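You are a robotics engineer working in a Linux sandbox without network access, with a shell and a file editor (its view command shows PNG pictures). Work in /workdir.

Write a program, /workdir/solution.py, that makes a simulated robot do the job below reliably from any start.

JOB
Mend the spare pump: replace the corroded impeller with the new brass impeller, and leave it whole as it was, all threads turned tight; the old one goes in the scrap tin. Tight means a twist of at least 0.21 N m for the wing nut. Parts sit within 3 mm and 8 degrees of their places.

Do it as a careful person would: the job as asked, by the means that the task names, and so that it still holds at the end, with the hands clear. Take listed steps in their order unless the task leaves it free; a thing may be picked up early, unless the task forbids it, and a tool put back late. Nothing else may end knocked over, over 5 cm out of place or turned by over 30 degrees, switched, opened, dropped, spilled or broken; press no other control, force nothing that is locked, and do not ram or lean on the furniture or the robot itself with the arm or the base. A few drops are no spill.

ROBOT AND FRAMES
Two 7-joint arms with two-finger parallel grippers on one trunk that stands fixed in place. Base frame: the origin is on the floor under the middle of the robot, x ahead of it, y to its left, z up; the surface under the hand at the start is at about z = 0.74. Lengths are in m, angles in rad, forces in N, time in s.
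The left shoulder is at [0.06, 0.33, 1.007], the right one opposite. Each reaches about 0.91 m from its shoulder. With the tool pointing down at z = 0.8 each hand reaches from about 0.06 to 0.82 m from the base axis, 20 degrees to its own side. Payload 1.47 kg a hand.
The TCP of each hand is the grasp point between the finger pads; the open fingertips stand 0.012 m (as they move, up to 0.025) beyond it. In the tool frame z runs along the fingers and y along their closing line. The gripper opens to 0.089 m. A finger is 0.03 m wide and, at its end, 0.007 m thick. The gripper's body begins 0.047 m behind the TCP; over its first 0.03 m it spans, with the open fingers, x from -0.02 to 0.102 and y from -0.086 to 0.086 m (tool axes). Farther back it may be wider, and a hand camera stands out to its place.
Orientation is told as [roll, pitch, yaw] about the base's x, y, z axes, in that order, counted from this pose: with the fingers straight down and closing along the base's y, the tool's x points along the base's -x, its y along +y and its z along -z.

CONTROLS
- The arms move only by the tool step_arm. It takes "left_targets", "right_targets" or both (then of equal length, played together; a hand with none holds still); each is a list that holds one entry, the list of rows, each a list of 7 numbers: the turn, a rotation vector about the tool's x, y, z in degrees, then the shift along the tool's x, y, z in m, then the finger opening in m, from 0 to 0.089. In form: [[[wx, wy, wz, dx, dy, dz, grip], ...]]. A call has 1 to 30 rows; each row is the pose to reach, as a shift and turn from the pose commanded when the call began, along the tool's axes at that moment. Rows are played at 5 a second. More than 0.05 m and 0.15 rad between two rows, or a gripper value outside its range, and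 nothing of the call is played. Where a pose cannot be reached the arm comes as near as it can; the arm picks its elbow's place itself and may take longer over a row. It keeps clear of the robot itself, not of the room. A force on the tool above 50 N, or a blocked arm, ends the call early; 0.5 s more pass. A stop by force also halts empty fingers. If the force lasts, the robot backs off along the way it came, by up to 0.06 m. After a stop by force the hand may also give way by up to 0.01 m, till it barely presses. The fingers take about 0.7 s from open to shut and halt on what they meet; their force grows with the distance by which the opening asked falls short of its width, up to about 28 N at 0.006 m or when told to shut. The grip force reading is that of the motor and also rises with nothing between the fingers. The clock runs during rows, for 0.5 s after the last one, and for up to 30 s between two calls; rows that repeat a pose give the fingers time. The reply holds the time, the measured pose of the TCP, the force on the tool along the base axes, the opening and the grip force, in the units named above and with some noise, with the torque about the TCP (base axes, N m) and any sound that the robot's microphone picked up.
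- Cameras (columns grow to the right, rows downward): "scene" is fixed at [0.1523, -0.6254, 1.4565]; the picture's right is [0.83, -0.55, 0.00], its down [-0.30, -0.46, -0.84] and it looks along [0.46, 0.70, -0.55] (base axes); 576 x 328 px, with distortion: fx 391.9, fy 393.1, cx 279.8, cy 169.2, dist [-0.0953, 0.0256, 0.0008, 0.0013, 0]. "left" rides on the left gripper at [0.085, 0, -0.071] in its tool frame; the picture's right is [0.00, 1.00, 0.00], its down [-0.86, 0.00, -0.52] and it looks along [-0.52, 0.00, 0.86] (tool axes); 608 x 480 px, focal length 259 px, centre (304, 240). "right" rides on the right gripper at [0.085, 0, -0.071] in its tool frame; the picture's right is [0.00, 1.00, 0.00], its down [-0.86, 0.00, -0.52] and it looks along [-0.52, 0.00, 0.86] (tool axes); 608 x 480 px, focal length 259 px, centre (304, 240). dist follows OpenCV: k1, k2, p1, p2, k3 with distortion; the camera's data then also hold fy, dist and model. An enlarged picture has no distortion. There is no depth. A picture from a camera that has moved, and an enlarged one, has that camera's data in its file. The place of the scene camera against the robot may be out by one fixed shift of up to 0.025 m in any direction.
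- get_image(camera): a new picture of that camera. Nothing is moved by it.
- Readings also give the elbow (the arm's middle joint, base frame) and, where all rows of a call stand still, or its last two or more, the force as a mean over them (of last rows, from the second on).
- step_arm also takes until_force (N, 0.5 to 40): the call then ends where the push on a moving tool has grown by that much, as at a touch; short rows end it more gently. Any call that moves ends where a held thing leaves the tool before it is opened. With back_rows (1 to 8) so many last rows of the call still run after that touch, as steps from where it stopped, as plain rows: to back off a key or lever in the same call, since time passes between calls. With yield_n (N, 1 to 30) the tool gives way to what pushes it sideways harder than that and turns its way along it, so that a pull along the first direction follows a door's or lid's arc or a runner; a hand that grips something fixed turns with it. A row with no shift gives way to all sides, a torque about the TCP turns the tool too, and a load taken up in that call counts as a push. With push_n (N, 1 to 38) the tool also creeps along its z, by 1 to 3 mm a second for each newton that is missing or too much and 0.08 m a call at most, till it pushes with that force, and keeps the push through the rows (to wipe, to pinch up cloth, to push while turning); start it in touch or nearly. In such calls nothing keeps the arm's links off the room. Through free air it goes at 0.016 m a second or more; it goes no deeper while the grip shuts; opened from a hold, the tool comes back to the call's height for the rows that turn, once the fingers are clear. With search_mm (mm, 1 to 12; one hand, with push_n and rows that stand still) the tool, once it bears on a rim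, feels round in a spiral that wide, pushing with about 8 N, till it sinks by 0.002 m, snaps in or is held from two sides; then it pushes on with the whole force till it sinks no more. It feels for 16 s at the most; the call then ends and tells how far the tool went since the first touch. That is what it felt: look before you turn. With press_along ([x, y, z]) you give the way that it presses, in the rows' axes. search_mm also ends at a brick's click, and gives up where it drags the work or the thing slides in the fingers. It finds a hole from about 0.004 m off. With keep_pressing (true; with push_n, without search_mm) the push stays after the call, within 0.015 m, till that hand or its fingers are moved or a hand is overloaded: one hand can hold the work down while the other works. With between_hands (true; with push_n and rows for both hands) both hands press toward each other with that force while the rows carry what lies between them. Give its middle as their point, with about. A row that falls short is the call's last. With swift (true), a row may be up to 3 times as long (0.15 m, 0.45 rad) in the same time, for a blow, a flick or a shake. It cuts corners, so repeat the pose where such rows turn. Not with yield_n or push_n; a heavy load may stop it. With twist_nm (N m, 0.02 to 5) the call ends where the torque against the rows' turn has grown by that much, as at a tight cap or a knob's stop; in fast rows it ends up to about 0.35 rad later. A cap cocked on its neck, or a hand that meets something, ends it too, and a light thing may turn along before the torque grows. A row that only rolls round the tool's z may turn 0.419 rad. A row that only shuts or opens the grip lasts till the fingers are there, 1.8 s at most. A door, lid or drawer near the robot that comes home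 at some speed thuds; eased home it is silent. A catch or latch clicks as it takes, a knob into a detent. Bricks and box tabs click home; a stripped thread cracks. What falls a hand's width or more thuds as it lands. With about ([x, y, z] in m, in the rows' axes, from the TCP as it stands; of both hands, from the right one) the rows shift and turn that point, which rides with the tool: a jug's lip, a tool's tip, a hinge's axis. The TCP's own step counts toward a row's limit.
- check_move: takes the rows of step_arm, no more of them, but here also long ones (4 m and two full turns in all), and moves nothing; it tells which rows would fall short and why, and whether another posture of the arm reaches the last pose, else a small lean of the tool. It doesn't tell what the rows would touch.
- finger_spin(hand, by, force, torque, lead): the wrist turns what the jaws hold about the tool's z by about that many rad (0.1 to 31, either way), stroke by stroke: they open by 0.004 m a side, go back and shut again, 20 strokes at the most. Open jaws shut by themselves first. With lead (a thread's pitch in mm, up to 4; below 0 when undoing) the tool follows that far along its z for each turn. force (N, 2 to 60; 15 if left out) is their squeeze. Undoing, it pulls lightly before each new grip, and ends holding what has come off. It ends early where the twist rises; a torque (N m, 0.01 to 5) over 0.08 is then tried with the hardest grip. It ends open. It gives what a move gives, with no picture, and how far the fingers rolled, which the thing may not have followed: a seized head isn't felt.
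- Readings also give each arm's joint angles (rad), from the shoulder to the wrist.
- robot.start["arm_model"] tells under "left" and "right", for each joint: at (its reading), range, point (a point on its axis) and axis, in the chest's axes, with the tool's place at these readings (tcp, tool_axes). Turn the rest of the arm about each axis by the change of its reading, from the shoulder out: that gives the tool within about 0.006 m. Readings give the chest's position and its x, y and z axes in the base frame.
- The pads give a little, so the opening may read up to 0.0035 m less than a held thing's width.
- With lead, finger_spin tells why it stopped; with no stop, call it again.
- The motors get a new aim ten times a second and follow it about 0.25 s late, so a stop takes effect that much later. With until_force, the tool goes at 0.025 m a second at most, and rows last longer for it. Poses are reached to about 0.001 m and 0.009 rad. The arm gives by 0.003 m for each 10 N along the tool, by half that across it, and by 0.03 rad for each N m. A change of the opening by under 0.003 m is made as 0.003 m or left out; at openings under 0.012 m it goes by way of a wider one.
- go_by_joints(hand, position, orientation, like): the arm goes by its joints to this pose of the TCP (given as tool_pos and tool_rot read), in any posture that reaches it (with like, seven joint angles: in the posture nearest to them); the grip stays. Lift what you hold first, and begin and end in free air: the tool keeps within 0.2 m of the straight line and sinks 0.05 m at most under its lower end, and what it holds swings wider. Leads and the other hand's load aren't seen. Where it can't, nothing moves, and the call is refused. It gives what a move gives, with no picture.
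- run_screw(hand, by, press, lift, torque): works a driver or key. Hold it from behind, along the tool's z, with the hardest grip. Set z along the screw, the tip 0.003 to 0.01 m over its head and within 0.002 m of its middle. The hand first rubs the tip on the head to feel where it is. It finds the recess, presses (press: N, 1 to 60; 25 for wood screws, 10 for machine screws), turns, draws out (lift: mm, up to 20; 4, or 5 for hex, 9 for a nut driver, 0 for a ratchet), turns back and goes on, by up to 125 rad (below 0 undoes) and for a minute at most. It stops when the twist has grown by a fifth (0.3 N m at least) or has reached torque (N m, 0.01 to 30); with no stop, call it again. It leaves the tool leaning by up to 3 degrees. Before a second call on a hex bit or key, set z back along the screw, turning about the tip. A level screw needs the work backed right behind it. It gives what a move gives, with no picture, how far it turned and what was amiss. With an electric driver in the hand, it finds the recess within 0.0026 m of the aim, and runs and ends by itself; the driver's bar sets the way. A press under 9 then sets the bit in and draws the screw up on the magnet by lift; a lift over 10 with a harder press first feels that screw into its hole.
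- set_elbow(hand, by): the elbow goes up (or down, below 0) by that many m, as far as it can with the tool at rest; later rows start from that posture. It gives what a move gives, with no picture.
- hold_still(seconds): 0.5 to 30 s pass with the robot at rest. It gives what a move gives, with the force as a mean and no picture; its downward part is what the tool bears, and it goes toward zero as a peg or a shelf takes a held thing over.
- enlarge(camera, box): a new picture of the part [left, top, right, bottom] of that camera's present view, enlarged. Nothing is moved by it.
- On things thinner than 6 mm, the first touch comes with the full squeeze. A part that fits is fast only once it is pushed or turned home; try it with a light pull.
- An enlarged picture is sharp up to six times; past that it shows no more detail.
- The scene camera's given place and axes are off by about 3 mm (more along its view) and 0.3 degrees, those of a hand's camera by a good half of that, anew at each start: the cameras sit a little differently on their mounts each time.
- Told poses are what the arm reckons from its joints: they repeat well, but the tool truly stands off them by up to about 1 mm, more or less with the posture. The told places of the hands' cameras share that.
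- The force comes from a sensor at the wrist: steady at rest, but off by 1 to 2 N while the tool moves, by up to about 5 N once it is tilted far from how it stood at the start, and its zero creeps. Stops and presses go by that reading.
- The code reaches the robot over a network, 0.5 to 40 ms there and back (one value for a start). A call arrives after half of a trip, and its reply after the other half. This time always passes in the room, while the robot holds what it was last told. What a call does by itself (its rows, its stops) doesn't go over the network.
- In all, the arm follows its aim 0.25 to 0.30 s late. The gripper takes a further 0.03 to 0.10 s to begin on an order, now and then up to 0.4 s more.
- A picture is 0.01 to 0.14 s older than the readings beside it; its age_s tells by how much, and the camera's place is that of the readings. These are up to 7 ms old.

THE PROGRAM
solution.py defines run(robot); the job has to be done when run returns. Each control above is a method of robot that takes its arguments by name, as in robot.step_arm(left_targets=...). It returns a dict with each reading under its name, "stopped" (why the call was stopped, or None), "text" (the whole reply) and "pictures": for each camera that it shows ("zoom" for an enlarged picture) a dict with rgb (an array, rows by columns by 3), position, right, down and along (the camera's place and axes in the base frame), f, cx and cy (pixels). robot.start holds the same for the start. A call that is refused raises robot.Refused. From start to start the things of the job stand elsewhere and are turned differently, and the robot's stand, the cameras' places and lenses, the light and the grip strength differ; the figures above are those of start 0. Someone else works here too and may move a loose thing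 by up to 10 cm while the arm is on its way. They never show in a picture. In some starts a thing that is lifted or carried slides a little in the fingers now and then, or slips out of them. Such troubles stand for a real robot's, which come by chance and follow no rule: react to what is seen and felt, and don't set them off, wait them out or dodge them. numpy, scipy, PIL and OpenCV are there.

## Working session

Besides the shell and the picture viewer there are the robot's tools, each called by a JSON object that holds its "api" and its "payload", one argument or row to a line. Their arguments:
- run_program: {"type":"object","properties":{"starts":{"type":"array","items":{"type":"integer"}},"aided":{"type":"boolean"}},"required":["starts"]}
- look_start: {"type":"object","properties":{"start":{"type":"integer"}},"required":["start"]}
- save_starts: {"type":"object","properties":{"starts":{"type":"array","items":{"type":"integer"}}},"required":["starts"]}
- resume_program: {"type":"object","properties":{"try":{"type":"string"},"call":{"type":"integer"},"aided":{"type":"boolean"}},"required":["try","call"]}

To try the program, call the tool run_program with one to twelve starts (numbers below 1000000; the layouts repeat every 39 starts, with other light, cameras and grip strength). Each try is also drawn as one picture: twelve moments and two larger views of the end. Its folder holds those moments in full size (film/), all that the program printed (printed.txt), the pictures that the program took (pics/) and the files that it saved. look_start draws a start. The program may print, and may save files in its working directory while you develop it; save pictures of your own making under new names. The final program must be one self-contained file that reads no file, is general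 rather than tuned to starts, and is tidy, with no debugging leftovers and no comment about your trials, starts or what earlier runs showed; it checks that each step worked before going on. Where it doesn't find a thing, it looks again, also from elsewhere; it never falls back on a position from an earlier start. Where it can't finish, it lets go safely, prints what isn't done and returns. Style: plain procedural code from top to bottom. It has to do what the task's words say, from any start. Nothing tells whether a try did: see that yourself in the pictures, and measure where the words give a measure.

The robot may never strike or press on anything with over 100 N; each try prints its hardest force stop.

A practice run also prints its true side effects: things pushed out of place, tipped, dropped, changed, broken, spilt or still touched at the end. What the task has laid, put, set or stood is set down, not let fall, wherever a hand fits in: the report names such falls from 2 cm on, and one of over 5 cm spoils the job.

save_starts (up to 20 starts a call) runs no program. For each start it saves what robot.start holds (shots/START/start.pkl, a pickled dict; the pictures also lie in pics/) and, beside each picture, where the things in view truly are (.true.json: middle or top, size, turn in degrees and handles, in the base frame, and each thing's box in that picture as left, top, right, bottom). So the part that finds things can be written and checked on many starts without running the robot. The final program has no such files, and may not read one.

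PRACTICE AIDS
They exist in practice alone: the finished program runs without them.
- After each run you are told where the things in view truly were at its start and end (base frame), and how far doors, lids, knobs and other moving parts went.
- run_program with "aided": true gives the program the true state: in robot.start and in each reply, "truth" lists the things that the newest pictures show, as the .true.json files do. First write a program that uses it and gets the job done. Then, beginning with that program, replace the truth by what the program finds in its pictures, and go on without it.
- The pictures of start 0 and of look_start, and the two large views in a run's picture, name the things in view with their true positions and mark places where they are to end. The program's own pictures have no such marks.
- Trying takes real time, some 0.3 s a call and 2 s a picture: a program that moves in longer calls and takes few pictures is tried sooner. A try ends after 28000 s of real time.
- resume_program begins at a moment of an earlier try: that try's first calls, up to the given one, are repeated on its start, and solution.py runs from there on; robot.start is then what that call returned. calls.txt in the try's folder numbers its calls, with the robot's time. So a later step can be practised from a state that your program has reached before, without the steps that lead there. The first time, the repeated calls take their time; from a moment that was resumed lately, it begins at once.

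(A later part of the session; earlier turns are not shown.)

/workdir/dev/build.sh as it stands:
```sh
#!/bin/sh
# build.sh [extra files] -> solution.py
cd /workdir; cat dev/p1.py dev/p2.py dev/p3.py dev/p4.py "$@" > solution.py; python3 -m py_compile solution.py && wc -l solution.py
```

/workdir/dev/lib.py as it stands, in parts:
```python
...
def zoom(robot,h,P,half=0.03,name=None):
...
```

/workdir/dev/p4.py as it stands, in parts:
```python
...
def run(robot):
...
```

```bash
cd /workdir && cat dev/p4.py
```

```text
# ---------------------------------------------------------------- wing nuts

def stroke(axis, yaw, rise, **options):
    """Turn the left hand round an upright axis to this yaw, rising as it goes."""
    start = W.aim["left"]
    count = int(np.ceil(max(abs(yaw - start[5]) / 0.4, abs(rise) / 0.0004)))
    poses = []
    for share in np.arange(1, count + 1) / count:
        angle = share * (yaw - start[5])
        pose = turned(raised(start, share * rise), angle)
        pose[:2] = axis[:2] + about_z(angle)[:2, :2] @ (start[:2] - axis[:2])
        poses.append(pose)
    return play("left", poses, **options)


def regrip(axis, turn, rise):
    """Let go of the wings, swing round them by half a turn and grip them again."""
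    start = W.aim["left"]
    centred = np.r_[axis[:2], start[2] + rise, start[3:]]
    swing = [turned(centred, turn * k / 8) for k in range(1, 9)]
    play("left", [raised(start, rise), centred, *swing, swing[-1]], [0.0, *[WING_ROOM] * 9, 0.0])
    if abs(width("left") - NUT.width) > 0.003:
        raise Trouble("the fingers missed a wing nut's wings")


def grip_wings(name, yaw):
    """Grip a wing nut on its stud, with the hand within half a turn short of this yaw."""
    place = find("left", name)
    pose = within_reach("left", pose_at(W.seat[name], STUD_TIP + 0.008, yaw - (yaw - place[3]) % np.pi))
    pose[2] = place[2] + NUT.grip
    grasp("left", name, pose)


def unscrew(name):
    """Turn a wing nut off its stud, half a turn at a time, and lift it."""
    axis = W.seat[name]
    last = easy_yaw("left", axis) + np.pi / 2
    grip_wings(name, last)
    for _ in range(24):
        before, rest = measured("left"), push("left")
        turn = last - W.aim["left"][5]
        stroke(axis, last, 0.003)
        after = measured("left")
        if after[2] - before[2] > 0.002 and push("left") - rest > -2.0:
            W.place[name][3] = last
            pulled = W.aim["left"]
            if lift("left", name, SQUARE, 8.0):
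                return
            move("left", pulled)
        if turn > 3.0:
            axis[:2] += 0.4 * ((before + after)[:2] / 2 - axis[:2])
        W.place[name][2] += PITCH * turn / (2 * np.pi)
        regrip(axis, -np.pi, PITCH * turn / (2 * np.pi) - 0.003)
    raise Trouble(f"the {name} does not come off")


def is_fast(pull):
    """Whether the gripped part stays put under a light pull."""
    start = raised(W.aim["left"], measured("left")[2] - W.aim["left"][2])
    play("left", [raised(start, pull)] * 3)
    fast = push("left") - W.free_push < -1.5
    play("left", [start])
    return fast


def tighten():
    """Turn on in small steps. True once the twist is well over what is asked."""
    for step in range(16):
        start = W.aim["left"]
        play("left", [turned(start, -0.05)] * 3)
        if abs(twist("left") - W.free_twist) > 1.8 * TIGHT:
            return True
        if step >= 7 and abs(twist("left") - W.free_twist) < 0.1:
            break
    return False


def start_thread(name, first):
    """Set a wing nut on its stud at this yaw, and turn it till it holds."""
    axis = W.seat[name]
    fetch(name)
    if insert(axis, [first], NUT_SEAT + 0.006, STUD_TIP, 6.0):
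        for _ in range(4):
            stroke(axis, first - np.pi, -0.0015)
            if is_fast(0.0035):
                W.held["left"] = None
                W.place[name] = axis + [0.0, 0.0, 0.0055, 0.0]
                return
            stroke(axis, first, 0.0015)
        move("left", over("left", 0.03))
    park("left")
    raise Trouble(f"the {name} does not take the thread")


def screw_on(name):
    """Put a wing nut on its stud and turn it down tight."""
    axis = W.seat[name]
    first = easy_yaw("left", axis) + np.pi / 2
    if not holder(name) and on_pump(W.place[name]):
        grip_wings(name, first)
    else:
        start_thread(name, first)
    place = W.place[name]
    for _ in range(24):
        if W.aim["left"][5] < first - 2.4:
            regrip(axis, np.pi, place[2] + NUT.grip - W.aim["left"][2])
        start = W.aim["left"][5]
        stopped = stroke(axis, first - np.pi, -0.001, twist_nm=0.12)
        place[2] = max(place[2] - PITCH * (start - W.aim["left"][5]) / (2 * np.pi), axis[2])
        if stopped and tighten():
            release("left", name)
            if probe("left", axis, NUT_SEAT + NUT.tall) > NUT_SEAT + NUT.tall + 0.002:
                take_off(name)
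                raise Trouble(f"the {name} jammed before it was down")
            return
    raise Trouble(f"the {name} does not come tight")


# ---------------------------------------------------------------- the job

def insert(point, yaws, home, clear, force):
    """Lower the held part over a point and feel for the way in. True once its foot is at home."""
    rise = W.held["left"].rise
    for yaw in yaws:
        above = within_reach("left", pose_at(point, clear + rise + 0.008, yaw))
        goal = within_reach("left", pose_at(point, clear + rise, yaw))
        goal[2] = W.table + home + rise - 0.006
        travel("left", above, exact=True)
        W.free_push, W.free_twist = push("left"), twist("left")
        feel("left", goal)
        if height("left") - rise > home + 0.0025:
            play("left", [W.aim["left"]] * 2, push_n=force, search_mm=5)
        if height("left") - rise < home + 0.0025:
            return True
        feel("left", np.r_[W.aim["left"][:2], above[2] + 0.015, W.aim["left"][3:]], 15.0, 0.004)
    return False


def check_hold(name):
    """Bring the held part over the pump and see whether it has slid or turned in the fingers."""
    held, pump = W.held["left"], W.place["pump"]
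    travel("left", within_reach("left", pose_at(pump, CRUISE, matching_yaws(name, [0.0])[0])))
    pose = measured("left")
    seen = sight("left", name, np.r_[pose[:2], pose[2] - held.rise - 0.002, pose[5] + held.turn], 0.003, 0.005)
    if seen is None or pose[2] - seen.place[2] > held.rise + 0.003:
        park("left")
        raise Trouble(f"the {name} has slid in the fingers")
    held.turn = seen.place[3] - pose[5]


def matching_yaws(name, nudges):
    """The tool's yaws that line the held part up with the pump."""
    period = 2 * np.pi if name == "cover" else PARTS[name].period
    yaw = W.place["pump"][3] - W.held["left"].turn
    easy = easy_yaw("left", W.place["pump"])
    yaw = easy + wrap(yaw - easy, period)
    if abs(yaw - easy) > ROLL + 0.4:
        yaw = easy + wrap(yaw - easy, PARTS[name].period)
    return [yaw + nudge for nudge in nudges]


def leave_seated(name, seat, offset=0.0):
    """Let go of a part in the pump and feel whether its top is as low as it should be."""
    pump = W.place["pump"]
    W.place[name] = np.array([pump[0], pump[1], W.table + seat, W.aim["left"][5] + W.held["left"].turn])
    release("left", name)
    top = probe("left", pump[:3] + offset * heading(W.aim["left"][5]), seat + PARTS[name].tall)
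    if abs(top - seat - PARTS[name].tall) > 0.002:
        raise Trouble(f"the {name} does not sit home")


def place_pump():
    """See the cover from opposite sides and feel its top; that also trues up the left camera."""
    cover, tools, sightings = W.place["cover"], [], []
    easy = easy_yaw("left", cover)
    for yaw in (easy - np.pi / 2, easy + np.pi / 2):
        hover("left", cover, yaws=[yaw], back=0.026)
        tools.append(axes(measured("left")))
        sightings.append(sight("left", "cover", cover, 0.015, 0.009))
    if None in sightings:
        raise Trouble("the pump can't be made out")
    places = np.array([seen.place for seen in sightings])
    places[1, 3] = places[0, 3] + wrap(places[1, 3] - places[0, 3], COVER.period)
    middle = places.mean(axis=0)
    top = probe("left", middle[:3] + 0.008 * heading(W.aim["left"][5]), COVER_SEAT + COVER.tall)
    if top < 0:
        raise Trouble("the pump isn't where it was seen")
    W.table += top - COVER_SEAT - COVER.tall
    sums = np.vstack([np.c_[-tool, np.eye(3)[:, :2]] for tool in tools])
    solved = np.linalg.lstsq(sums, np.ravel(places[:, :3] - (W.table + COVER_SEAT) * UP), rcond=None)[0]
    W.camera_shift["left"] += solved[:3]
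    return np.array([solved[3], solved[4], W.table, middle[3]])


def survey():
    """Find the pump, the brass impeller and the tin, and work out where the pump's parts sit."""
    unfold("right", rest_pose("right"), [-0.2, -0.6, 0.0, 2.2, 0.0, 1.5, 0.0])
    unfold("left", pose_at((0.56, 0.12), 0.42, 0.0), [0.4, 0.4, 0.0, 0.9, 0.0, 1.9, -2.7])
    set_grip("left", 0.0)
    picture = look("left")
    note_clutter(picture)
    wanted = {"cover": COVER_SEAT, "brass impeller": 0.0, "scrap tin": 0.0}
    sightings = {name: spot("left", name, picture, foot) for name, foot in wanted.items()}
    for name, foot in wanted.items():
        W.place[name] = (sightings[name][0] if sightings[name] else search(name, [(foot, 0.0)])).place
    pump = place_pump()
    pump[3] += max(THIRDS, key=lambda turn: fit(picture, PUMP, pump + [0.0, 0.0, 0.0, turn], 0.003).score)
    W.place["pump"] = pump
    W.place["brass impeller"][2] = W.place["scrap tin"][2] = W.table
    for name, seat in (("cover", COVER_SEAT), ("shaft cap", CAP_SEAT), ("corroded impeller", IMPELLER_SEAT)):
        W.seat[name] = pump + [0.0, 0.0, seat, 0.0]
    for name, turn in zip(NUTS, THIRDS):
        W.seat[name] = pump + [*STUD_CIRCLE * heading(pump[3] + turn)[:2], NUT_SEAT, 0.0]
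    W.place.update({name: seat.copy() for name, seat in W.seat.items()})
    W.seat["brass impeller"] = W.seat["corroded impeller"]
    choose_berth("cover", pump[:2] + BESIDE)


def take_off(name):
    """Take a part off the pump and stand it on the table."""
    if not holder(name) and on_pump(W.place[name]):
        choose_berth(name, W.place["pump"][:2] + BESIDE)
        if name in NUTS:
            unscrew(name)
        fetch(name)
    if holder(name):
        park(holder(name))


def scrap(name):
    """Stand the old impeller in the tin, with whichever hand reaches that."""
    def in_tin():
        return W.place["scrap tin"] + [0.0, 0.0, TIN_FLOOR, 0.0]

    if not holder(name):
        choose_berth(name, MIDDLE)
    if not holder(name) and on_pump(W.place[name]):
        fetch(name)
    hand = holder(name)
    if hand and grip_pose(hand, name, in_tin(), W.held[hand].hold)[1] > 0:
        park(hand)
    if not holder(name):
        place = find("left", name)
        try:
            hand, hold = carrier(name, place, in_tin())
        except Trouble:
            fetch(name)
            raise
        if hand == "right":
            find(hand, name)
        take(hand, name, hold)
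    find(hand, "scrap tin")
    set_down(hand, in_tin())
    if apart(find(hand, name), find(hand, "scrap tin")) > 0.04:
        raise Trouble(f"the {name} is not in the tin")
    del W.berth[name]


def fit_impeller(name):
    if not holder(name):
        choose_berth(name, MIDDLE)
    fetch(name)
    check_hold(name)
    if not insert(W.place["pump"], matching_yaws(name, (0.0, 0.1, -0.1)), IMPELLER_SEAT, CAP_SEAT + 0.012, 10.0):
        park("left")
        raise Trouble(f"the {name} does not go on the shaft")
    leave_seated(name, IMPELLER_SEAT, 0.02)


def fit_cap(name):
    fetch(name)
    if insert(W.place["pump"], [easy_yaw("left", W.place["pump"])], CAP_SEAT + 0.0015, CAP_SEAT + 0.012, 8.0):
        for force in (16.0, 26.0):
            feel("left", raised(W.aim["left"], -0.025), force, 0.001)
            if is_fast(0.003):
                leave_seated(name, CAP_SEAT)
                return
        move("left", over("left", 0.04))
    park("left")
    raise Trouble(f"the {name} does not snap on")


def fit_cover(name):
    fetch(name)
    check_hold(name)
    if not insert(W.place["pump"], matching_yaws(name, (0.0, 0.025, -0.025)), COVER_SEAT, CAP_SEAT + CAP.tall, 10.0):
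        park("left")
        raise Trouble(f"the {name} does not go over the studs")
    leave_seated(name, COVER_SEAT, 0.008)


def insist(step, *arguments):
    """Do a step, and try it again a few times if it goes wrong."""
    for tries_left in range(9, -1, -1):
        try:
            for name in sorted(W.astray):
                recover(name)
            return step(*arguments)
        except (Trouble, W.robot.Refused) as trouble:
            print(f"{trouble}; " + ("trying again" if tries_left else "giving up"))
            for hand in HANDS:
                if not W.held[hand] and W.grip[hand] == 0 and width(hand) > 0.002:
                    set_grip(hand, width(hand) + SLACK)
            if not tries_left:
                raise


def run(robot):
    wake(robot)
    steps = [("find the pump, the brass impeller and the tin", survey)]
    steps += [(f"take off the {name}", take_off, name) for name in (*NUTS, "cover", "shaft cap")]
    steps += [("put the corroded impeller in the tin", scrap, "corroded impeller"),
              ("fit the brass impeller", fit_impeller, "brass impeller"),
              ("fit the shaft cap", fit_cap, "shaft cap"),
              ("fit the cover", fit_cover, "cover")]
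    steps += [(f"tighten the {name}", screw_on, name) for name in NUTS]
    try:
        while steps:
            insist(*steps[0][1:])
            steps.pop(0)
        print("The pump is mended.")
    except (Lost, Trouble, robot.Refused) as trouble:
        print(f"Not done, as {trouble}: " + "; ".join(step[0] for step in steps))
    for hand in HANDS:
        try:
            if W.held[hand]:
                park(hand)
            retire(hand)
        except (Trouble, robot.Refused) as trouble:
            print(f"The {hand} hand is not clear: {trouble}")
```

```bash
cd /workdir && sh dev/build.sh && python3 - <<'EOF'
import ast, re, collections
src=open('solution.py').read()
t=ast.parse(src)
names=collections.Counter(n.id for n in ast.walk(t) if isinstance(n,ast.Name) and isinstance(n.ctx,ast.Load))
top=[]
for n in t.body:
    if isinstance(n,(ast.FunctionDef,ast.ClassDef)): top.append(n.name)
    elif isinstance(n,ast.Assign):
        for x in ast.walk(n):
            if isinstance(x,ast.Name) and isinstance(x.ctx,ast.Store): top.append(x.id)
print('unused top', [x for x in top if names[x]==0])
# unused locals / args
for f in ast.walk(t):
    if isinstance(f,ast.FunctionDef):
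        loads={n.id for n in ast.walk(f) if isinstance(n,ast.Name) and isinstance(n.ctx,ast.Load)}
        stores={n.id for n in ast.walk(f) if isinstance(n,ast.Name) and isinstance(n.ctx,ast.Store)}|{a.arg for a in f.args.args}
        u=stores-loads-{'_'}
        if u: print(f.name,u)
import builtins
defined=set(top)|set(dir(builtins))|{'np','cv2','Rotation','SimpleNamespace'}
for f in t.body:
    if isinstance(f,ast.FunctionDef):
        loc={n.id for n in ast.walk(f) if isinstance(n,ast.Name) and isinstance(n.ctx,ast.Store)}
        for g in ast.walk(f):
            if isinstance(g,(ast.FunctionDef,ast.Lambda)):
                loc|={a.arg for a in g.args.args}
                if g.args.vararg: loc.add(g.args.vararg.arg)
                if g.args.kwarg: loc.add(g.args.kwarg.arg)
                if isinstance(g,ast.FunctionDef): loc.add(g.name)
            if isinstance(g,ast.ExceptHandler) and g.name: loc.add(g.name)
        und={n.id for n in ast.walk(f) if isinstance(n,ast.Name) and isinstance(n.ctx,ast.Load)}-loc-defined
        if und: print('undefined',f.name,und)
attrs=collections.Counter(re.findall(r'W\.(\w+)',src)); print(attrs)
print('long',[ (i+1,len(l)) for i,l in enumerate(src.splitlines()) if len(l)>120])
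print(re.findall(r'.*(?:truth|open\(|pickle|start \d|trial).*',src))
EOF
cp solution.py dev/final_a.py
```

```text
1228 solution.py
unused top ['run']
undefined spun {'first'}
Counter({'place': 51, 'aim': 47, 'table': 24, 'held': 24, 'reply': 13, 'seat': 12, 'shoulder': 11, 'robot': 7, 'astray': 7, 'blocked': 7, 'grip': 6, 'berth': 5, 'free_twist': 4, 'roll_sense': 3, 'camera_shift': 3, 'clutter': 3, 'free_push': 3, 'view': 3})
long []
[]
```

{"api": "run_program", "payload": {
  "starts": [47,48,49,50,51,52,53,54,55,56,57,58]
}}

```text
start 47: the program ran to its end; ended at 883 s after 446 calls; force stops 0; side effects: none; picture: runs/031_start47/film.png
truly, at the start (base frame, m): brass impeller middle [0.464, 0.236, 0.754], turned 56.0 degrees; pump cover middle [0.618, 0.2, 0.886], turned -90.0 degrees; shaft cap middle [0.63, 0.2, 0.888], turned -90.0 degrees; wing nut middle [0.568, 0.2, 0.884], turned -90.0 degrees; wing nut middle [0.661, 0.146, 0.884], turned -90.0 degrees; wing nut middle [0.661, 0.254, 0.884], turned -90.0 degrees; scrap tin top [0.617, -0.03, 0.744], turned -151.0 degrees
truly, at the end (base frame, m): brass impeller middle [0.63, 0.2, 0.866], turned 30.0 degrees; pump cover middle [0.618, 0.201, 0.886], turned -90.0 degrees; wing nut middle [0.568, 0.2, 0.884], turned 55.0 degrees; wing nut middle [0.661, 0.146, 0.884], turned -138.0 degrees; wing nut middle [0.661, 0.254, 0.884], turned 59.0 degrees; corroded impeller middle [0.618, -0.029, 0.758], turned -135.0 degrees
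the cover is no longer where it was seen; trying again
The pump is mended.

start 48: the program ran to its end; ended at 958 s after 471 calls; force stops 0; side effects: none; picture: runs/031_start48/film.png
truly, at the start (base frame, m): brass impeller middle [0.617, -0.002, 0.754], turned -3.0 degrees; pump cover middle [0.618, 0.15, 0.886], turned -90.0 degrees; shaft cap middle [0.63, 0.15, 0.888], turned -90.0 degrees; wing nut middle [0.568, 0.15, 0.884], turned -90.0 degrees; wing nut middle [0.661, 0.096, 0.884], turned -90.0 degrees; wing nut middle [0.661, 0.204, 0.884], turned -90.0 degrees; scrap tin top [0.57, -0.181, 0.744], turned -78.0 degrees; scrap tin middle [0.57, -0.181, 0.757], turned -78.0 degrees
truly, at the end (base frame, m): pump cover middle [0.619, 0.15, 0.886], turned -90.0 degrees; wing nut middle [0.568, 0.15, 0.884], turned 32.0 degrees; wing nut middle [0.661, 0.096, 0.884], turned 36.0 degrees; wing nut middle [0.661, 0.204, 0.884], turned 33.0 degrees; scrap tin middle [0.57, -0.181, 0.757], turned -78.0 degrees
the cover is no longer where it was seen; trying again
The pump is mended.

start 49: the program ran to its end; ended at 986 s after 499 calls; force stops 0; side effects: none; picture: runs/031_start49/film.png
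truly, at the start (base frame, m): brass impeller middle [0.601, 0.016, 0.754], turned -139.0 degrees; pump cover middle [0.618, 0.2, 0.886], turned -90.0 degrees; shaft cap middle [0.63, 0.2, 0.888], turned -90.0 degrees; wing nut middle [0.568, 0.2, 0.884], turned -90.0 degrees; wing nut middle [0.661, 0.146, 0.884], turned -90.0 degrees; wing nut middle [0.661, 0.254, 0.884], turned -90.0 degrees; scrap tin top [0.574, -0.14, 0.744], turned -122.0 degrees
truly, at the end (base frame, m): pump cover middle [0.619, 0.2, 0.886], turned -90.0 degrees; wing nut middle [0.568, 0.2, 0.884], turned 47.0 degrees; wing nut middle [0.661, 0.146, 0.884], turned 40.0 degrees; wing nut middle [0.661, 0.254, 0.884], turned -136.0 degrees; corroded impeller middle [0.574, -0.139, 0.758], turned -121.0 degrees; scrap tin top [0.574, -0.14, 0.744], turned -122.0 degrees
the third wing nut slipped out of the fingers; trying again
the brass impeller slipped out of the fingers; trying again
the second wing nut is no longer where it was seen; trying again
The pump is mended.

start 50: the program ran to its end; ended at 964 s after 470 calls; force stops 0; side effects: none; picture: runs/031_start50/film.png
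truly, at the start (base frame, m): brass impeller middle [0.566, 0.229, 0.754], turned -136.0 degrees; pump cover middle [0.668, 0.2, 0.886], turned -90.0 degrees; wing nut middle [0.618, 0.2, 0.884], turned -90.0 degrees; wing nut middle [0.711, 0.146, 0.884], turned -90.0 degrees; wing nut middle [0.711, 0.254, 0.884], turned -90.0 degrees; scrap tin top [0.605, -0.025, 0.744], turned 172.0 degrees; scrap tin middle [0.605, -0.025, 0.757], turned 172.0 degrees
truly, at the end (base frame, m): pump cover middle [0.667, 0.2, 0.886], turned -90.0 degrees; shaft cap middle [0.68, 0.2, 0.888], turned -179.0 degrees; wing nut middle [0.618, 0.2, 0.884], turned 43.0 degrees; wing nut middle [0.711, 0.146, 0.884], turned 43.0 degrees; wing nut middle [0.711, 0.254, 0.884], turned 47.0 degrees; corroded impeller middle [0.606, -0.025, 0.758], turned -91.0 degrees; scrap tin top [0.605, -0.025, 0.744], turned 172.0 degrees
the first wing nut is no longer where it was seen; trying again
The pump is mended.

start 51: the program ran to its end; ended at 890 s after 425 calls; force stops 0; side effects: none; picture: runs/031_start51/film.png
truly, at the start (base frame, m): brass impeller middle [0.598, 0.413, 0.754], turned -134.0 degrees; pump cover middle [0.618, 0.25, 0.886], turned -90.0 degrees; shaft cap middle [0.63, 0.25, 0.888], turned -90.0 degrees; wing nut middle [0.568, 0.25, 0.884], turned -90.0 degrees; wing nut middle [0.661, 0.196, 0.884], turned -90.0 degrees; wing nut middle [0.661, 0.304, 0.884], turned -90.0 degrees; scrap tin top [0.618, -0.06, 0.744], turned -102.0 degrees
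truly, at the end (base frame, m): pump cover middle [0.618, 0.25, 0.886], turned -90.0 degrees; shaft cap middle [0.63, 0.25, 0.888], turned -115.0 degrees; wing nut middle [0.568, 0.25, 0.884], turned 56.0 degrees; wing nut middle [0.661, 0.196, 0.884], turned 43.0 degrees; wing nut middle [0.661, 0.304, 0.884], turned 58.0 degrees; corroded impeller middle [0.618, -0.06, 0.758], turned -90.0 degrees; scrap tin top [0.618, -0.06, 0.744], turned -102.0 degrees
The pump is mended.

start 52: the program ran to its end; ended at 1025 s after 497 calls; force stops 0; side effects: none; picture: runs/031_start52/film.png
truly, at the start (base frame, m): brass impeller middle [0.478, 0.096, 0.754], turned -90.0 degrees; pump cover middle [0.618, 0.25, 0.886], turned -90.0 degrees; shaft cap middle [0.63, 0.25, 0.888], turned -90.0 degrees; wing nut middle [0.568, 0.25, 0.884], turned -90.0 degrees; wing nut middle [0.661, 0.196, 0.884], turned -90.0 degrees; wing nut middle [0.661, 0.304, 0.884], turned -90.0 degrees; scrap tin top [0.761, -0.072, 0.744], turned -111.0 degrees
truly, at the end (base frame, m): brass impeller middle [0.63, 0.25, 0.866], turned -90.0 degrees; pump cover middle [0.619, 0.25, 0.886], turned -90.0 degrees; shaft cap middle [0.63, 0.25, 0.888], turned -123.0 degrees; wing nut middle [0.568, 0.25, 0.884], turned 49.0 degrees; wing nut middle [0.661, 0.196, 0.884], turned 41.0 degrees; wing nut middle [0.661, 0.304, 0.884], turned 47.0 degrees; corroded impeller middle [0.762, -0.072, 0.758], turned -106.0 degrees; scrap tin top [0.761, -0.072, 0.744], turned -111.0 degrees
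the right hand can't get the corroded impeller to its place; trying again
the cover has slid in the fingers; trying again
The pump is mended.

start 53: the program ran to its end; ended at 954 s after 480 calls; force stops 0; side effects: none; picture: runs/031_start53/film.png
truly, at the start (base frame, m): brass impeller middle [0.507, -0.074, 0.754], turned 123.0 degrees; pump cover middle [0.618, 0.1, 0.886], turned -90.0 degrees; shaft cap middle [0.63, 0.1, 0.888], turned -90.0 degrees; wing nut middle [0.568, 0.1, 0.884], turned -90.0 degrees; wing nut middle [0.661, 0.046, 0.884], turned -90.0 degrees; wing nut middle [0.661, 0.154, 0.884], turned -90.0 degrees; scrap tin top [0.737, -0.251, 0.744], turned -55.0 degrees
truly, at the end (base frame, m): brass impeller middle [0.63, 0.1, 0.866], turned 90.0 degrees; pump cover middle [0.618, 0.099, 0.886], turned -90.0 degrees; shaft cap middle [0.63, 0.1, 0.888], turned -63.0 degrees; wing nut middle [0.568, 0.1, 0.884], turned 22.0 degrees; wing nut middle [0.661, 0.046, 0.884], turned 7.0 degrees; wing nut middle [0.661, 0.154, 0.884], turned 57.0 degrees; corroded impeller middle [0.736, -0.252, 0.758], turned -90.0 degrees; scrap tin top [0.737, -0.251, 0.744], turned -55.0 degrees
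the brass impeller slipped out of the fingers; trying again
The pump is mended.

start 54: the program ran to its end; ended at 1109 s after 535 calls; force stops 0; side effects: none; picture: runs/031_start54/film.png
truly, at the start (base frame, m): brass impeller middle [0.492, -0.122, 0.754], turned 96.0 degrees; pump cover middle [0.618, 0.15, 0.886], turned -90.0 degrees; shaft cap middle [0.63, 0.15, 0.888], turned -90.0 degrees; wing nut middle [0.568, 0.15, 0.884], turned -90.0 degrees; wing nut middle [0.661, 0.096, 0.884], turned -90.0 degrees; wing nut middle [0.661, 0.204, 0.884], turned -90.0 degrees; scrap tin top [0.689, -0.063, 0.744], turned -41.0 degrees
truly, at the end (base frame, m): pump cover middle [0.618, 0.15, 0.886], turned -90.0 degrees; wing nut middle [0.568, 0.15, 0.884], turned 39.0 degrees; wing nut middle [0.661, 0.096, 0.884], turned 23.0 degrees; wing nut middle [0.661, 0.204, 0.884], turned 27.0 degrees; corroded impeller middle [0.69, -0.063, 0.758], turned -91.0 degrees; scrap tin top [0.689, -0.063, 0.744], turned -41.0 degrees
the first wing nut slipped out of the fingers; trying again
The pump is mended.

start 55: the program ran to its end; ended at 968 s after 463 calls; force stops 0; side effects: none; picture: runs/031_start55/film.png
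truly, at the start (base frame, m): brass impeller middle [0.498, 0.083, 0.754], turned -137.0 degrees; pump cover middle [0.668, 0.1, 0.886], turned -90.0 degrees; shaft cap middle [0.68, 0.1, 0.888], turned -90.0 degrees; wing nut middle [0.618, 0.1, 0.884], turned -90.0 degrees; wing nut middle [0.711, 0.046, 0.884], turned -90.0 degrees; wing nut middle [0.711, 0.154, 0.884], turned -90.0 degrees; scrap tin top [0.689, -0.253, 0.744], turned -69.0 degrees
truly, at the end (base frame, m): brass impeller middle [0.68, 0.1, 0.866], turned -90.0 degrees; pump cover middle [0.667, 0.099, 0.886], turned -90.0 degrees; shaft cap middle [0.68, 0.1, 0.888], turned -126.0 degrees; wing nut middle [0.618, 0.1, 0.884], turned 29.0 degrees; wing nut middle [0.711, 0.046, 0.884], turned 28.0 degrees; wing nut middle [0.711, 0.154, 0.884], turned 34.0 degrees; corroded impeller middle [0.689, -0.255, 0.758], turned -90.0 degrees; scrap tin top [0.689, -0.253, 0.744], turned -69.0 degrees
The pump is mended.

start 56: the program ran to its end; ended at 1053 s after 517 calls; force stops 0; side effects: none; picture: runs/031_start56/film.png
truly, at the start (base frame, m): brass impeller middle [0.632, 0.003, 0.754], turned 140.0 degrees; pump cover middle [0.618, 0.15, 0.886], turned -90.0 degrees; shaft cap middle [0.63, 0.15, 0.888], turned -90.0 degrees; wing nut middle [0.568, 0.15, 0.884], turned -90.0 degrees; wing nut middle [0.661, 0.096, 0.884], turned -90.0 degrees; wing nut middle [0.661, 0.204, 0.884], turned -90.0 degrees; scrap tin top [0.606, -0.215, 0.744], turned -59.0 degrees
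truly, at the end (base frame, m): brass impeller middle [0.63, 0.15, 0.866], turned 150.0 degrees; pump cover middle [0.618, 0.151, 0.886], turned -90.0 degrees; shaft cap middle [0.63, 0.15, 0.888], turned -111.0 degrees; wing nut middle [0.568, 0.15, 0.884], turned 43.0 degrees; wing nut middle [0.661, 0.096, 0.884], turned -142.0 degrees; wing nut middle [0.661, 0.204, 0.884], turned 46.0 degrees; corroded impeller middle [0.605, -0.212, 0.758], turned -90.0 degrees; scrap tin top [0.606, -0.215, 0.744], turned -59.0 degrees; scrap tin middle [0.606, -0.215, 0.757], turned -59.0 degrees
the second wing nut slipped out of the fingers; trying again
the brass impeller slipped out of the fingers; trying again
the brass impeller slipped out of the fingers; trying again
The pump is mended.

start 57: the program ran to its end; ended at 910 s after 447 calls; force stops 0; side effects: none; picture: runs/031_start57/film.png
truly, at the start (base frame, m): brass impeller middle [0.649, 0.207, 0.754], turned 97.0 degrees; pump cover middle [0.618, 0.05, 0.886], turned -90.0 degrees; shaft cap middle [0.63, 0.05, 0.888], turned -90.0 degrees; wing nut middle [0.568, 0.05, 0.884], turned -90.0 degrees; wing nut middle [0.661, -0.004, 0.884], turned -90.0 degrees; wing nut middle [0.661, 0.104, 0.884], turned -90.0 degrees; scrap tin top [0.562, -0.191, 0.744], turned -57.0 degrees; scrap tin middle [0.562, -0.191, 0.757], turned -57.0 degrees
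truly, at the end (base frame, m): brass impeller middle [0.63, 0.05, 0.866], turned 91.0 degrees; pump cover middle [0.619, 0.05, 0.886], turned -90.0 degrees; shaft cap middle [0.63, 0.05, 0.888], turned -107.0 degrees; wing nut middle [0.568, 0.05, 0.884], turned 40.0 degrees; wing nut middle [0.661, -0.004, 0.884], turned 43.0 degrees; wing nut middle [0.661, 0.104, 0.884], turned 48.0 degrees; corroded impeller middle [0.565, -0.194, 0.758], turned -90.0 degrees; scrap tin top [0.562, -0.191, 0.744], turned -57.0 degrees; scrap tin middle [0.562, -0.191, 0.757], turned -57.0 degrees
The pump is mended.

start 58: the program ran to its end; ended at 924 s after 460 calls; force stops 0; side effects: none; picture: runs/031_start58/film.png
truly, at the start (base frame, m): brass impeller middle [0.468, 0.158, 0.754], turned -38.0 degrees; pump cover middle [0.618, 0.15, 0.886], turned -90.0 degrees; shaft cap middle [0.63, 0.15, 0.888], turned -90.0 degrees; wing nut middle [0.568, 0.15, 0.884], turned -90.0 degrees; wing nut middle [0.661, 0.096, 0.884], turned -90.0 degrees; wing nut middle [0.661, 0.204, 0.884], turned -90.0 degrees; scrap tin top [0.744, -0.031, 0.744], turned 78.0 degrees
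truly, at the end (base frame, m): brass impeller middle [0.63, 0.149, 0.866], turned -30.0 degrees; pump cover middle [0.618, 0.15, 0.886], turned -91.0 degrees; shaft cap middle [0.63, 0.15, 0.888], turned -49.0 degrees; wing nut middle [0.568, 0.15, 0.884], turned 31.0 degrees; wing nut middle [0.661, 0.096, 0.884], turned 27.0 degrees; wing nut middle [0.661, 0.204, 0.884], turned 30.0 degrees
The pump is mended.
```

View /workdir/runs/031_start48/film.png

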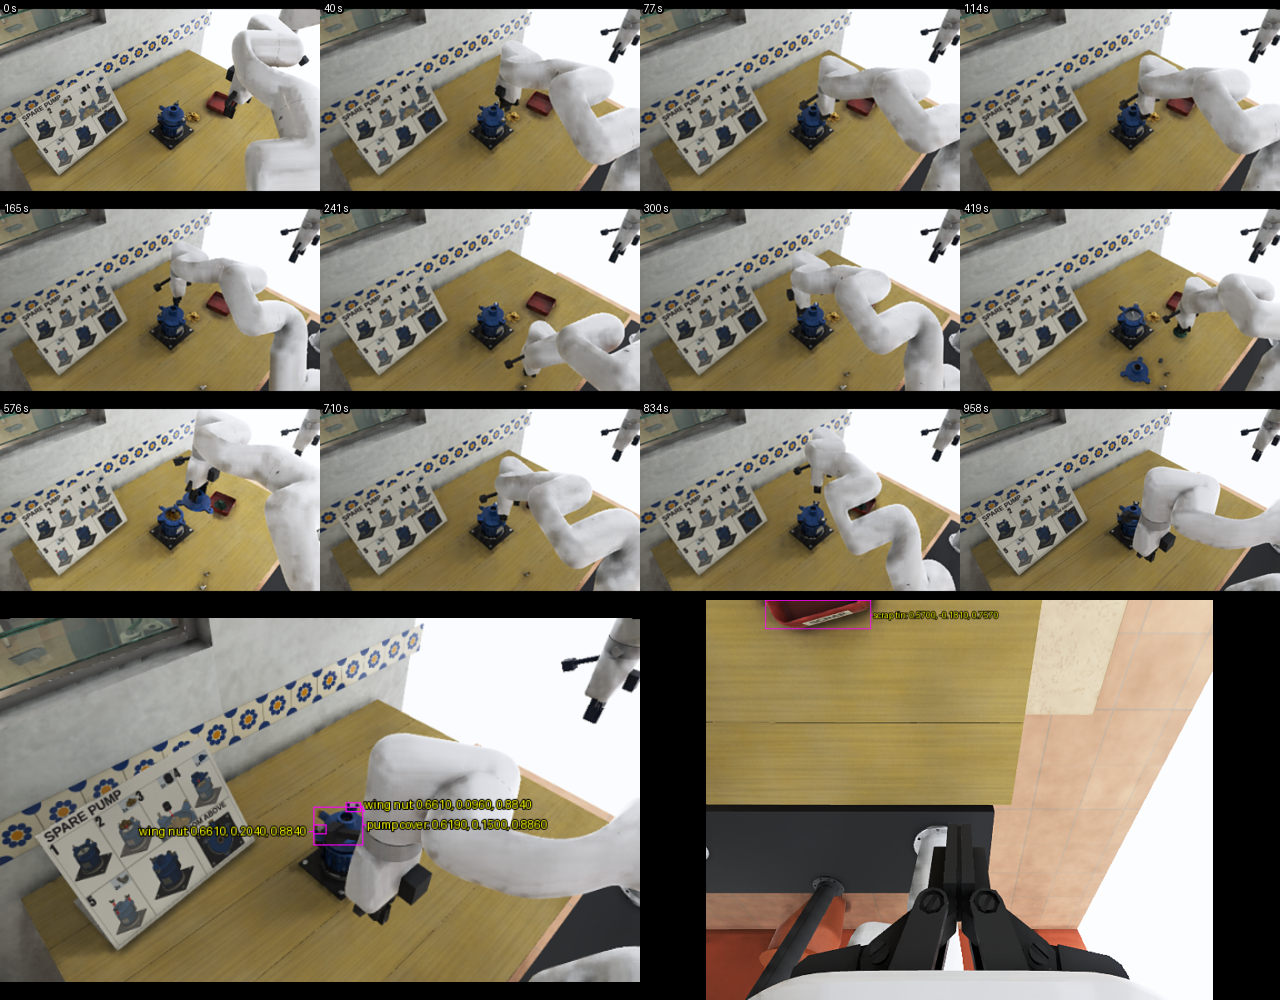

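View /workdir/runs/031_start58/film.png

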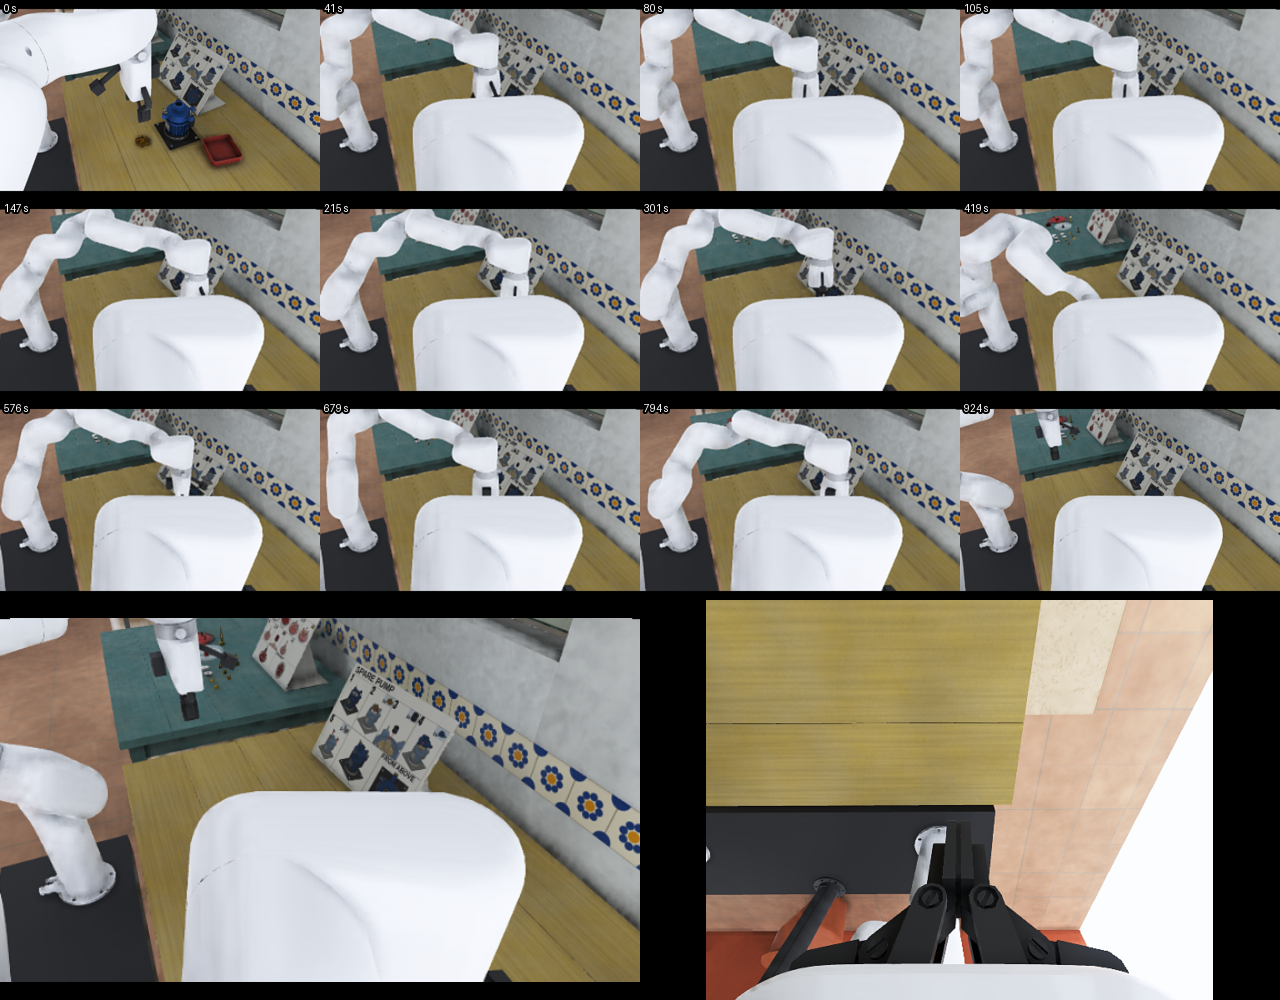

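```bash
cd /workdir; ls runs/031_start48 runs/031_start48/film; head -30 runs/031_start48/calls.txt | cut -c1-200; grep -il "crack" runs/031_*/calls.txt
```

```text
runs/031_start48:
calls.txt
film
film.png
pics
printed.txt
solution.py

runs/031_start48/film:
00_0s.png
01_40s.png
02_77s.png
03_114s.png
04_165s.png
05_241s.png
06_300s.png
07_419s.png
08_576s.png
09_710s.png
10_834s.png
11_958s.png
1 3.4 s go_by_joints
2 5.4 s go_by_joints
3 6.8 s step_arm
4 6.8 s get_image
5 7.0 s enlarge
6 7.8 s enlarge
7 8.7 s enlarge
8 9.6 s enlarge
9 10.3 s enlarge
10 13.2 s step_arm
11 13.2 s enlarge
12 19.5 s step_arm
13 20.5 s step_arm
14 20.5 s enlarge
15 22.9 s step_arm
16 23.8 s step_arm
17 27.6 s step_arm
18 28.4 s step_arm
19 29.5 s step_arm
20 31.5 s step_arm
21 31.5 s get_image
22 31.6 s get_image
23 34.3 s step_arm
24 34.3 s enlarge
25 40.0 s step_arm
26 41.2 s step_arm
27 41.3 s enlarge
28 43.2 s step_arm
29 44.1 s step_arm
30 46.3 s step_arm
```

```bash
cd /workdir && ls runs/031_start58/pics | grep png | tr '\n' ' '; echo; ls runs/031_start48/pics | grep png | tr '\n' ' '; cat dev/mont.py
```

```text
000_left.png 000_right.png 000_scene.png 005_left.png 006_zoom.png 007_zoom.png 008_zoom.png 009_zoom.png 010_zoom.png 011_zoom.png 014_zoom.png 018_zoom.png 026_left.png 027_left.png 030_zoom.png 034_zoom.png 085_left.png 088_zoom.png 091_zoom.png 137_left.png 139_zoom.png 142_zoom.png 185_left.png 187_zoom.png 190_zoom.png 202_left.png 205_zoom.png 208_zoom.png 221_left.png 223_zoom.png 226_zoom.png 239_zoom.png 242_zoom.png 246_zoom.png 253_zoom.png 261_zoom.png 263_zoom.png 266_left.png 268_zoom.png 272_zoom.png 285_zoom.png 302_zoom.png 306_zoom.png 327_zoom.png 331_zoom.png 337_zoom.png 349_zoom.png 353_zoom.png 401_zoom.png 405_zoom.png 459_zoom.png 462_zoom.png 
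000_left.png 000_right.png 000_scene.png 005_left.png 006_zoom.png 007_zoom.png 008_zoom.png 009_zoom.png 010_zoom.png 013_zoom.png 017_zoom.png 025_left.png 026_left.png 029_zoom.png 033_zoom.png 085_left.png 087_zoom.png 091_zoom.png 136_left.png 138_zoom.png 141_zoom.png 184_left.png 186_zoom.png 190_zoom.png 202_left.png 204_zoom.png 207_zoom.png 220_left.png 222_zoom.png 225_zoom.png 238_zoom.png 241_zoom.png 246_zoom.png 253_zoom.png 261_zoom.png 263_zoom.png 267_left.png 269_zoom.png 272_zoom.png 278_zoom.png 291_zoom.png 295_zoom.png 314_zoom.png 317_zoom.png 321_zoom.png 323_left.png 324_zoom.png 325_zoom.png 327_zoom.png 330_zoom.png 342_zoom.png 353_zoom.png 358_zoom.png 414_zoom.png 417_zoom.png 468_zoom.png 472_zoom.png import sys,cv2,numpy as np
# mont.py out cols files...
out=sys.argv[1]; cols=int(sys.argv[2]); fs=sys.argv[3:]
W=min(608,1824//cols); H=W*480//608
ims=[]
for f in fs:
    i=cv2.imread(f); s=min(W/i.shape[1],H/i.shape[0]); i=cv2.resize(i,None,fx=s,fy=s,interpolation=cv2.INTER_AREA if s<1 else cv2.INTER_CUBIC)
    c=np.zeros((H,W,3),np.uint8); c[:min(H,i.shape[0]),:min(W,i.shape[1])]=i[:H,:W]
    cv2.putText(c,'/'.join(f.split('/')[-2:])[-34:],(4,14),0,0.45,(0,0,255),1)
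    ims.append(c)
while len(ims)%cols: ims.append(np.zeros((H,W,3),np.uint8))
cv2.imwrite(out,np.vstack([np.hstack(ims[i:i+cols]) for i in range(0,len(ims),cols)]))
```

```bash
cd /workdir && P=runs/031_start58/pics; Q=runs/031_start48/pics; python3 dev/mont.py /tmp/m.png 4 $P/261_zoom.png $P/263_zoom.png $P/302_zoom.png $P/337_zoom.png $Q/261_zoom.png $Q/263_zoom.png $Q/314_zoom.png $Q/342_zoom.png
```

```text
(no output)
```

View /tmp/m.png

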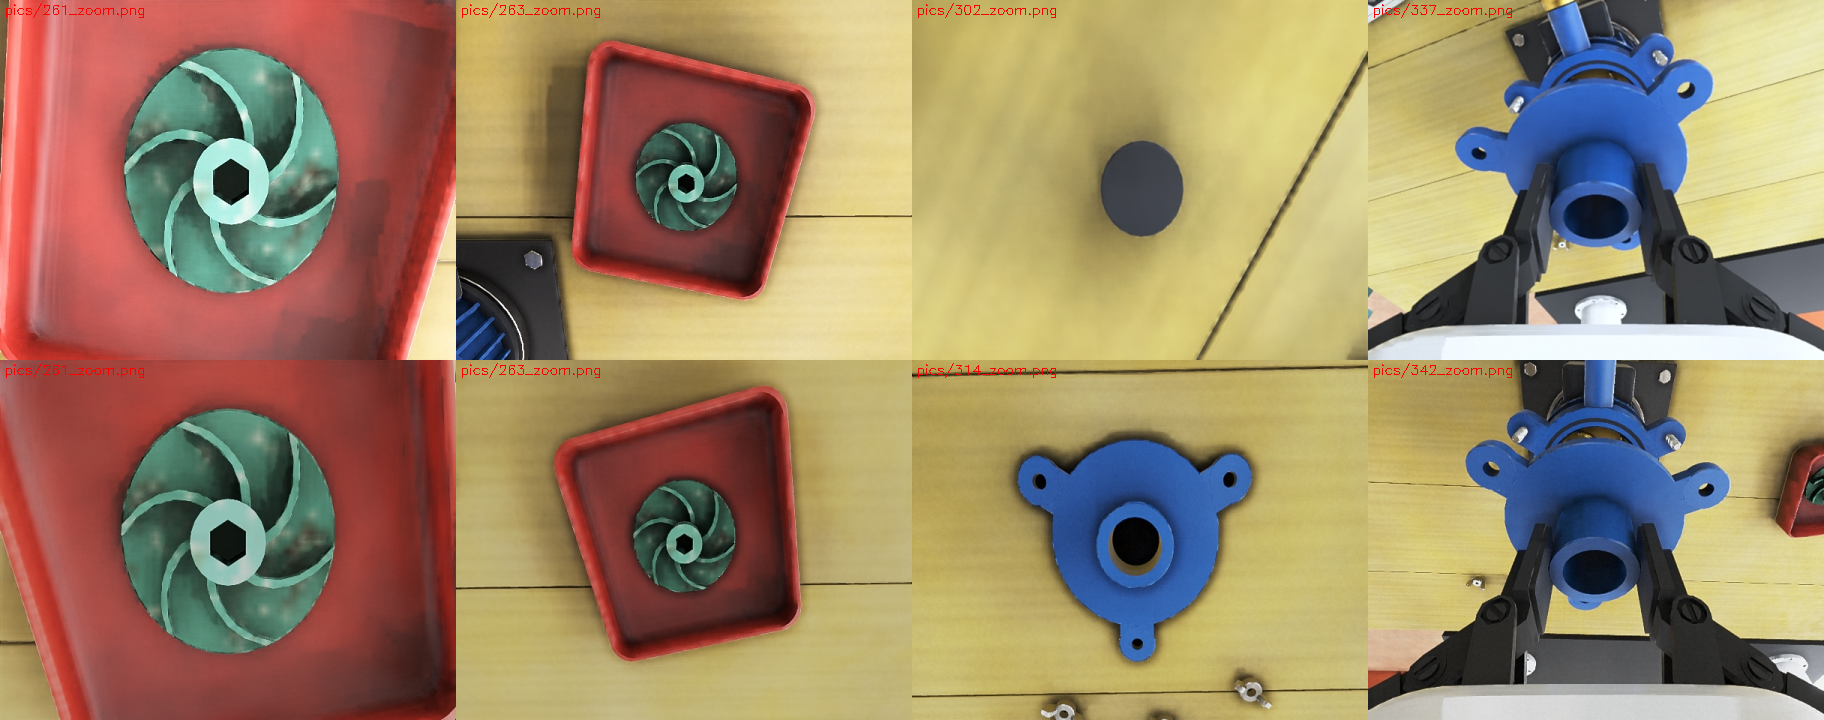

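```bash
cd /workdir && python3 - <<'EOF'
import glob,cv2,numpy as np
best=[]
for f in glob.glob('runs/00*/pics/*zoom.png'):
    i=cv2.imread(f); h=cv2.cvtColor(i,cv2.COLOR_BGR2HSV)
    best.append((float(((h[...,1]<45)&(h[...,2]>110)).mean()),f))
best.sort(reverse=True)
for b in best[:10]: print(b)
import subprocess
subprocess.run(['python3','dev/mont.py','/tmp/m.png','3']+[b[1] for b in best[:6]])
EOF
```

```text
(0.7185902351738241, 'runs/003_start1/pics/002_zoom.png')
(0.7079339212678937, 'runs/003_start1/pics/003_zoom.png')
(0.5102089723926381, 'runs/003_start1/pics/001_zoom.png')
(0.4640156356509884, 'runs/003_start1/pics/004_zoom.png')
(0.39806471540558963, 'runs/003_start1/pics/005_zoom.png')
(0.1706996984649123, 'runs/009_start5/pics/181_zoom.png')
(0.14292763157894736, 'runs/005_start0/pics/027_zoom.png')
(0.13981291118421052, 'runs/004_start0/pics/009_zoom.png')
(0.1268640350877193, 'runs/005_start0/pics/039_zoom.png')
(0.12251576206140351, 'runs/009_start5/pics/167_zoom.png')
```

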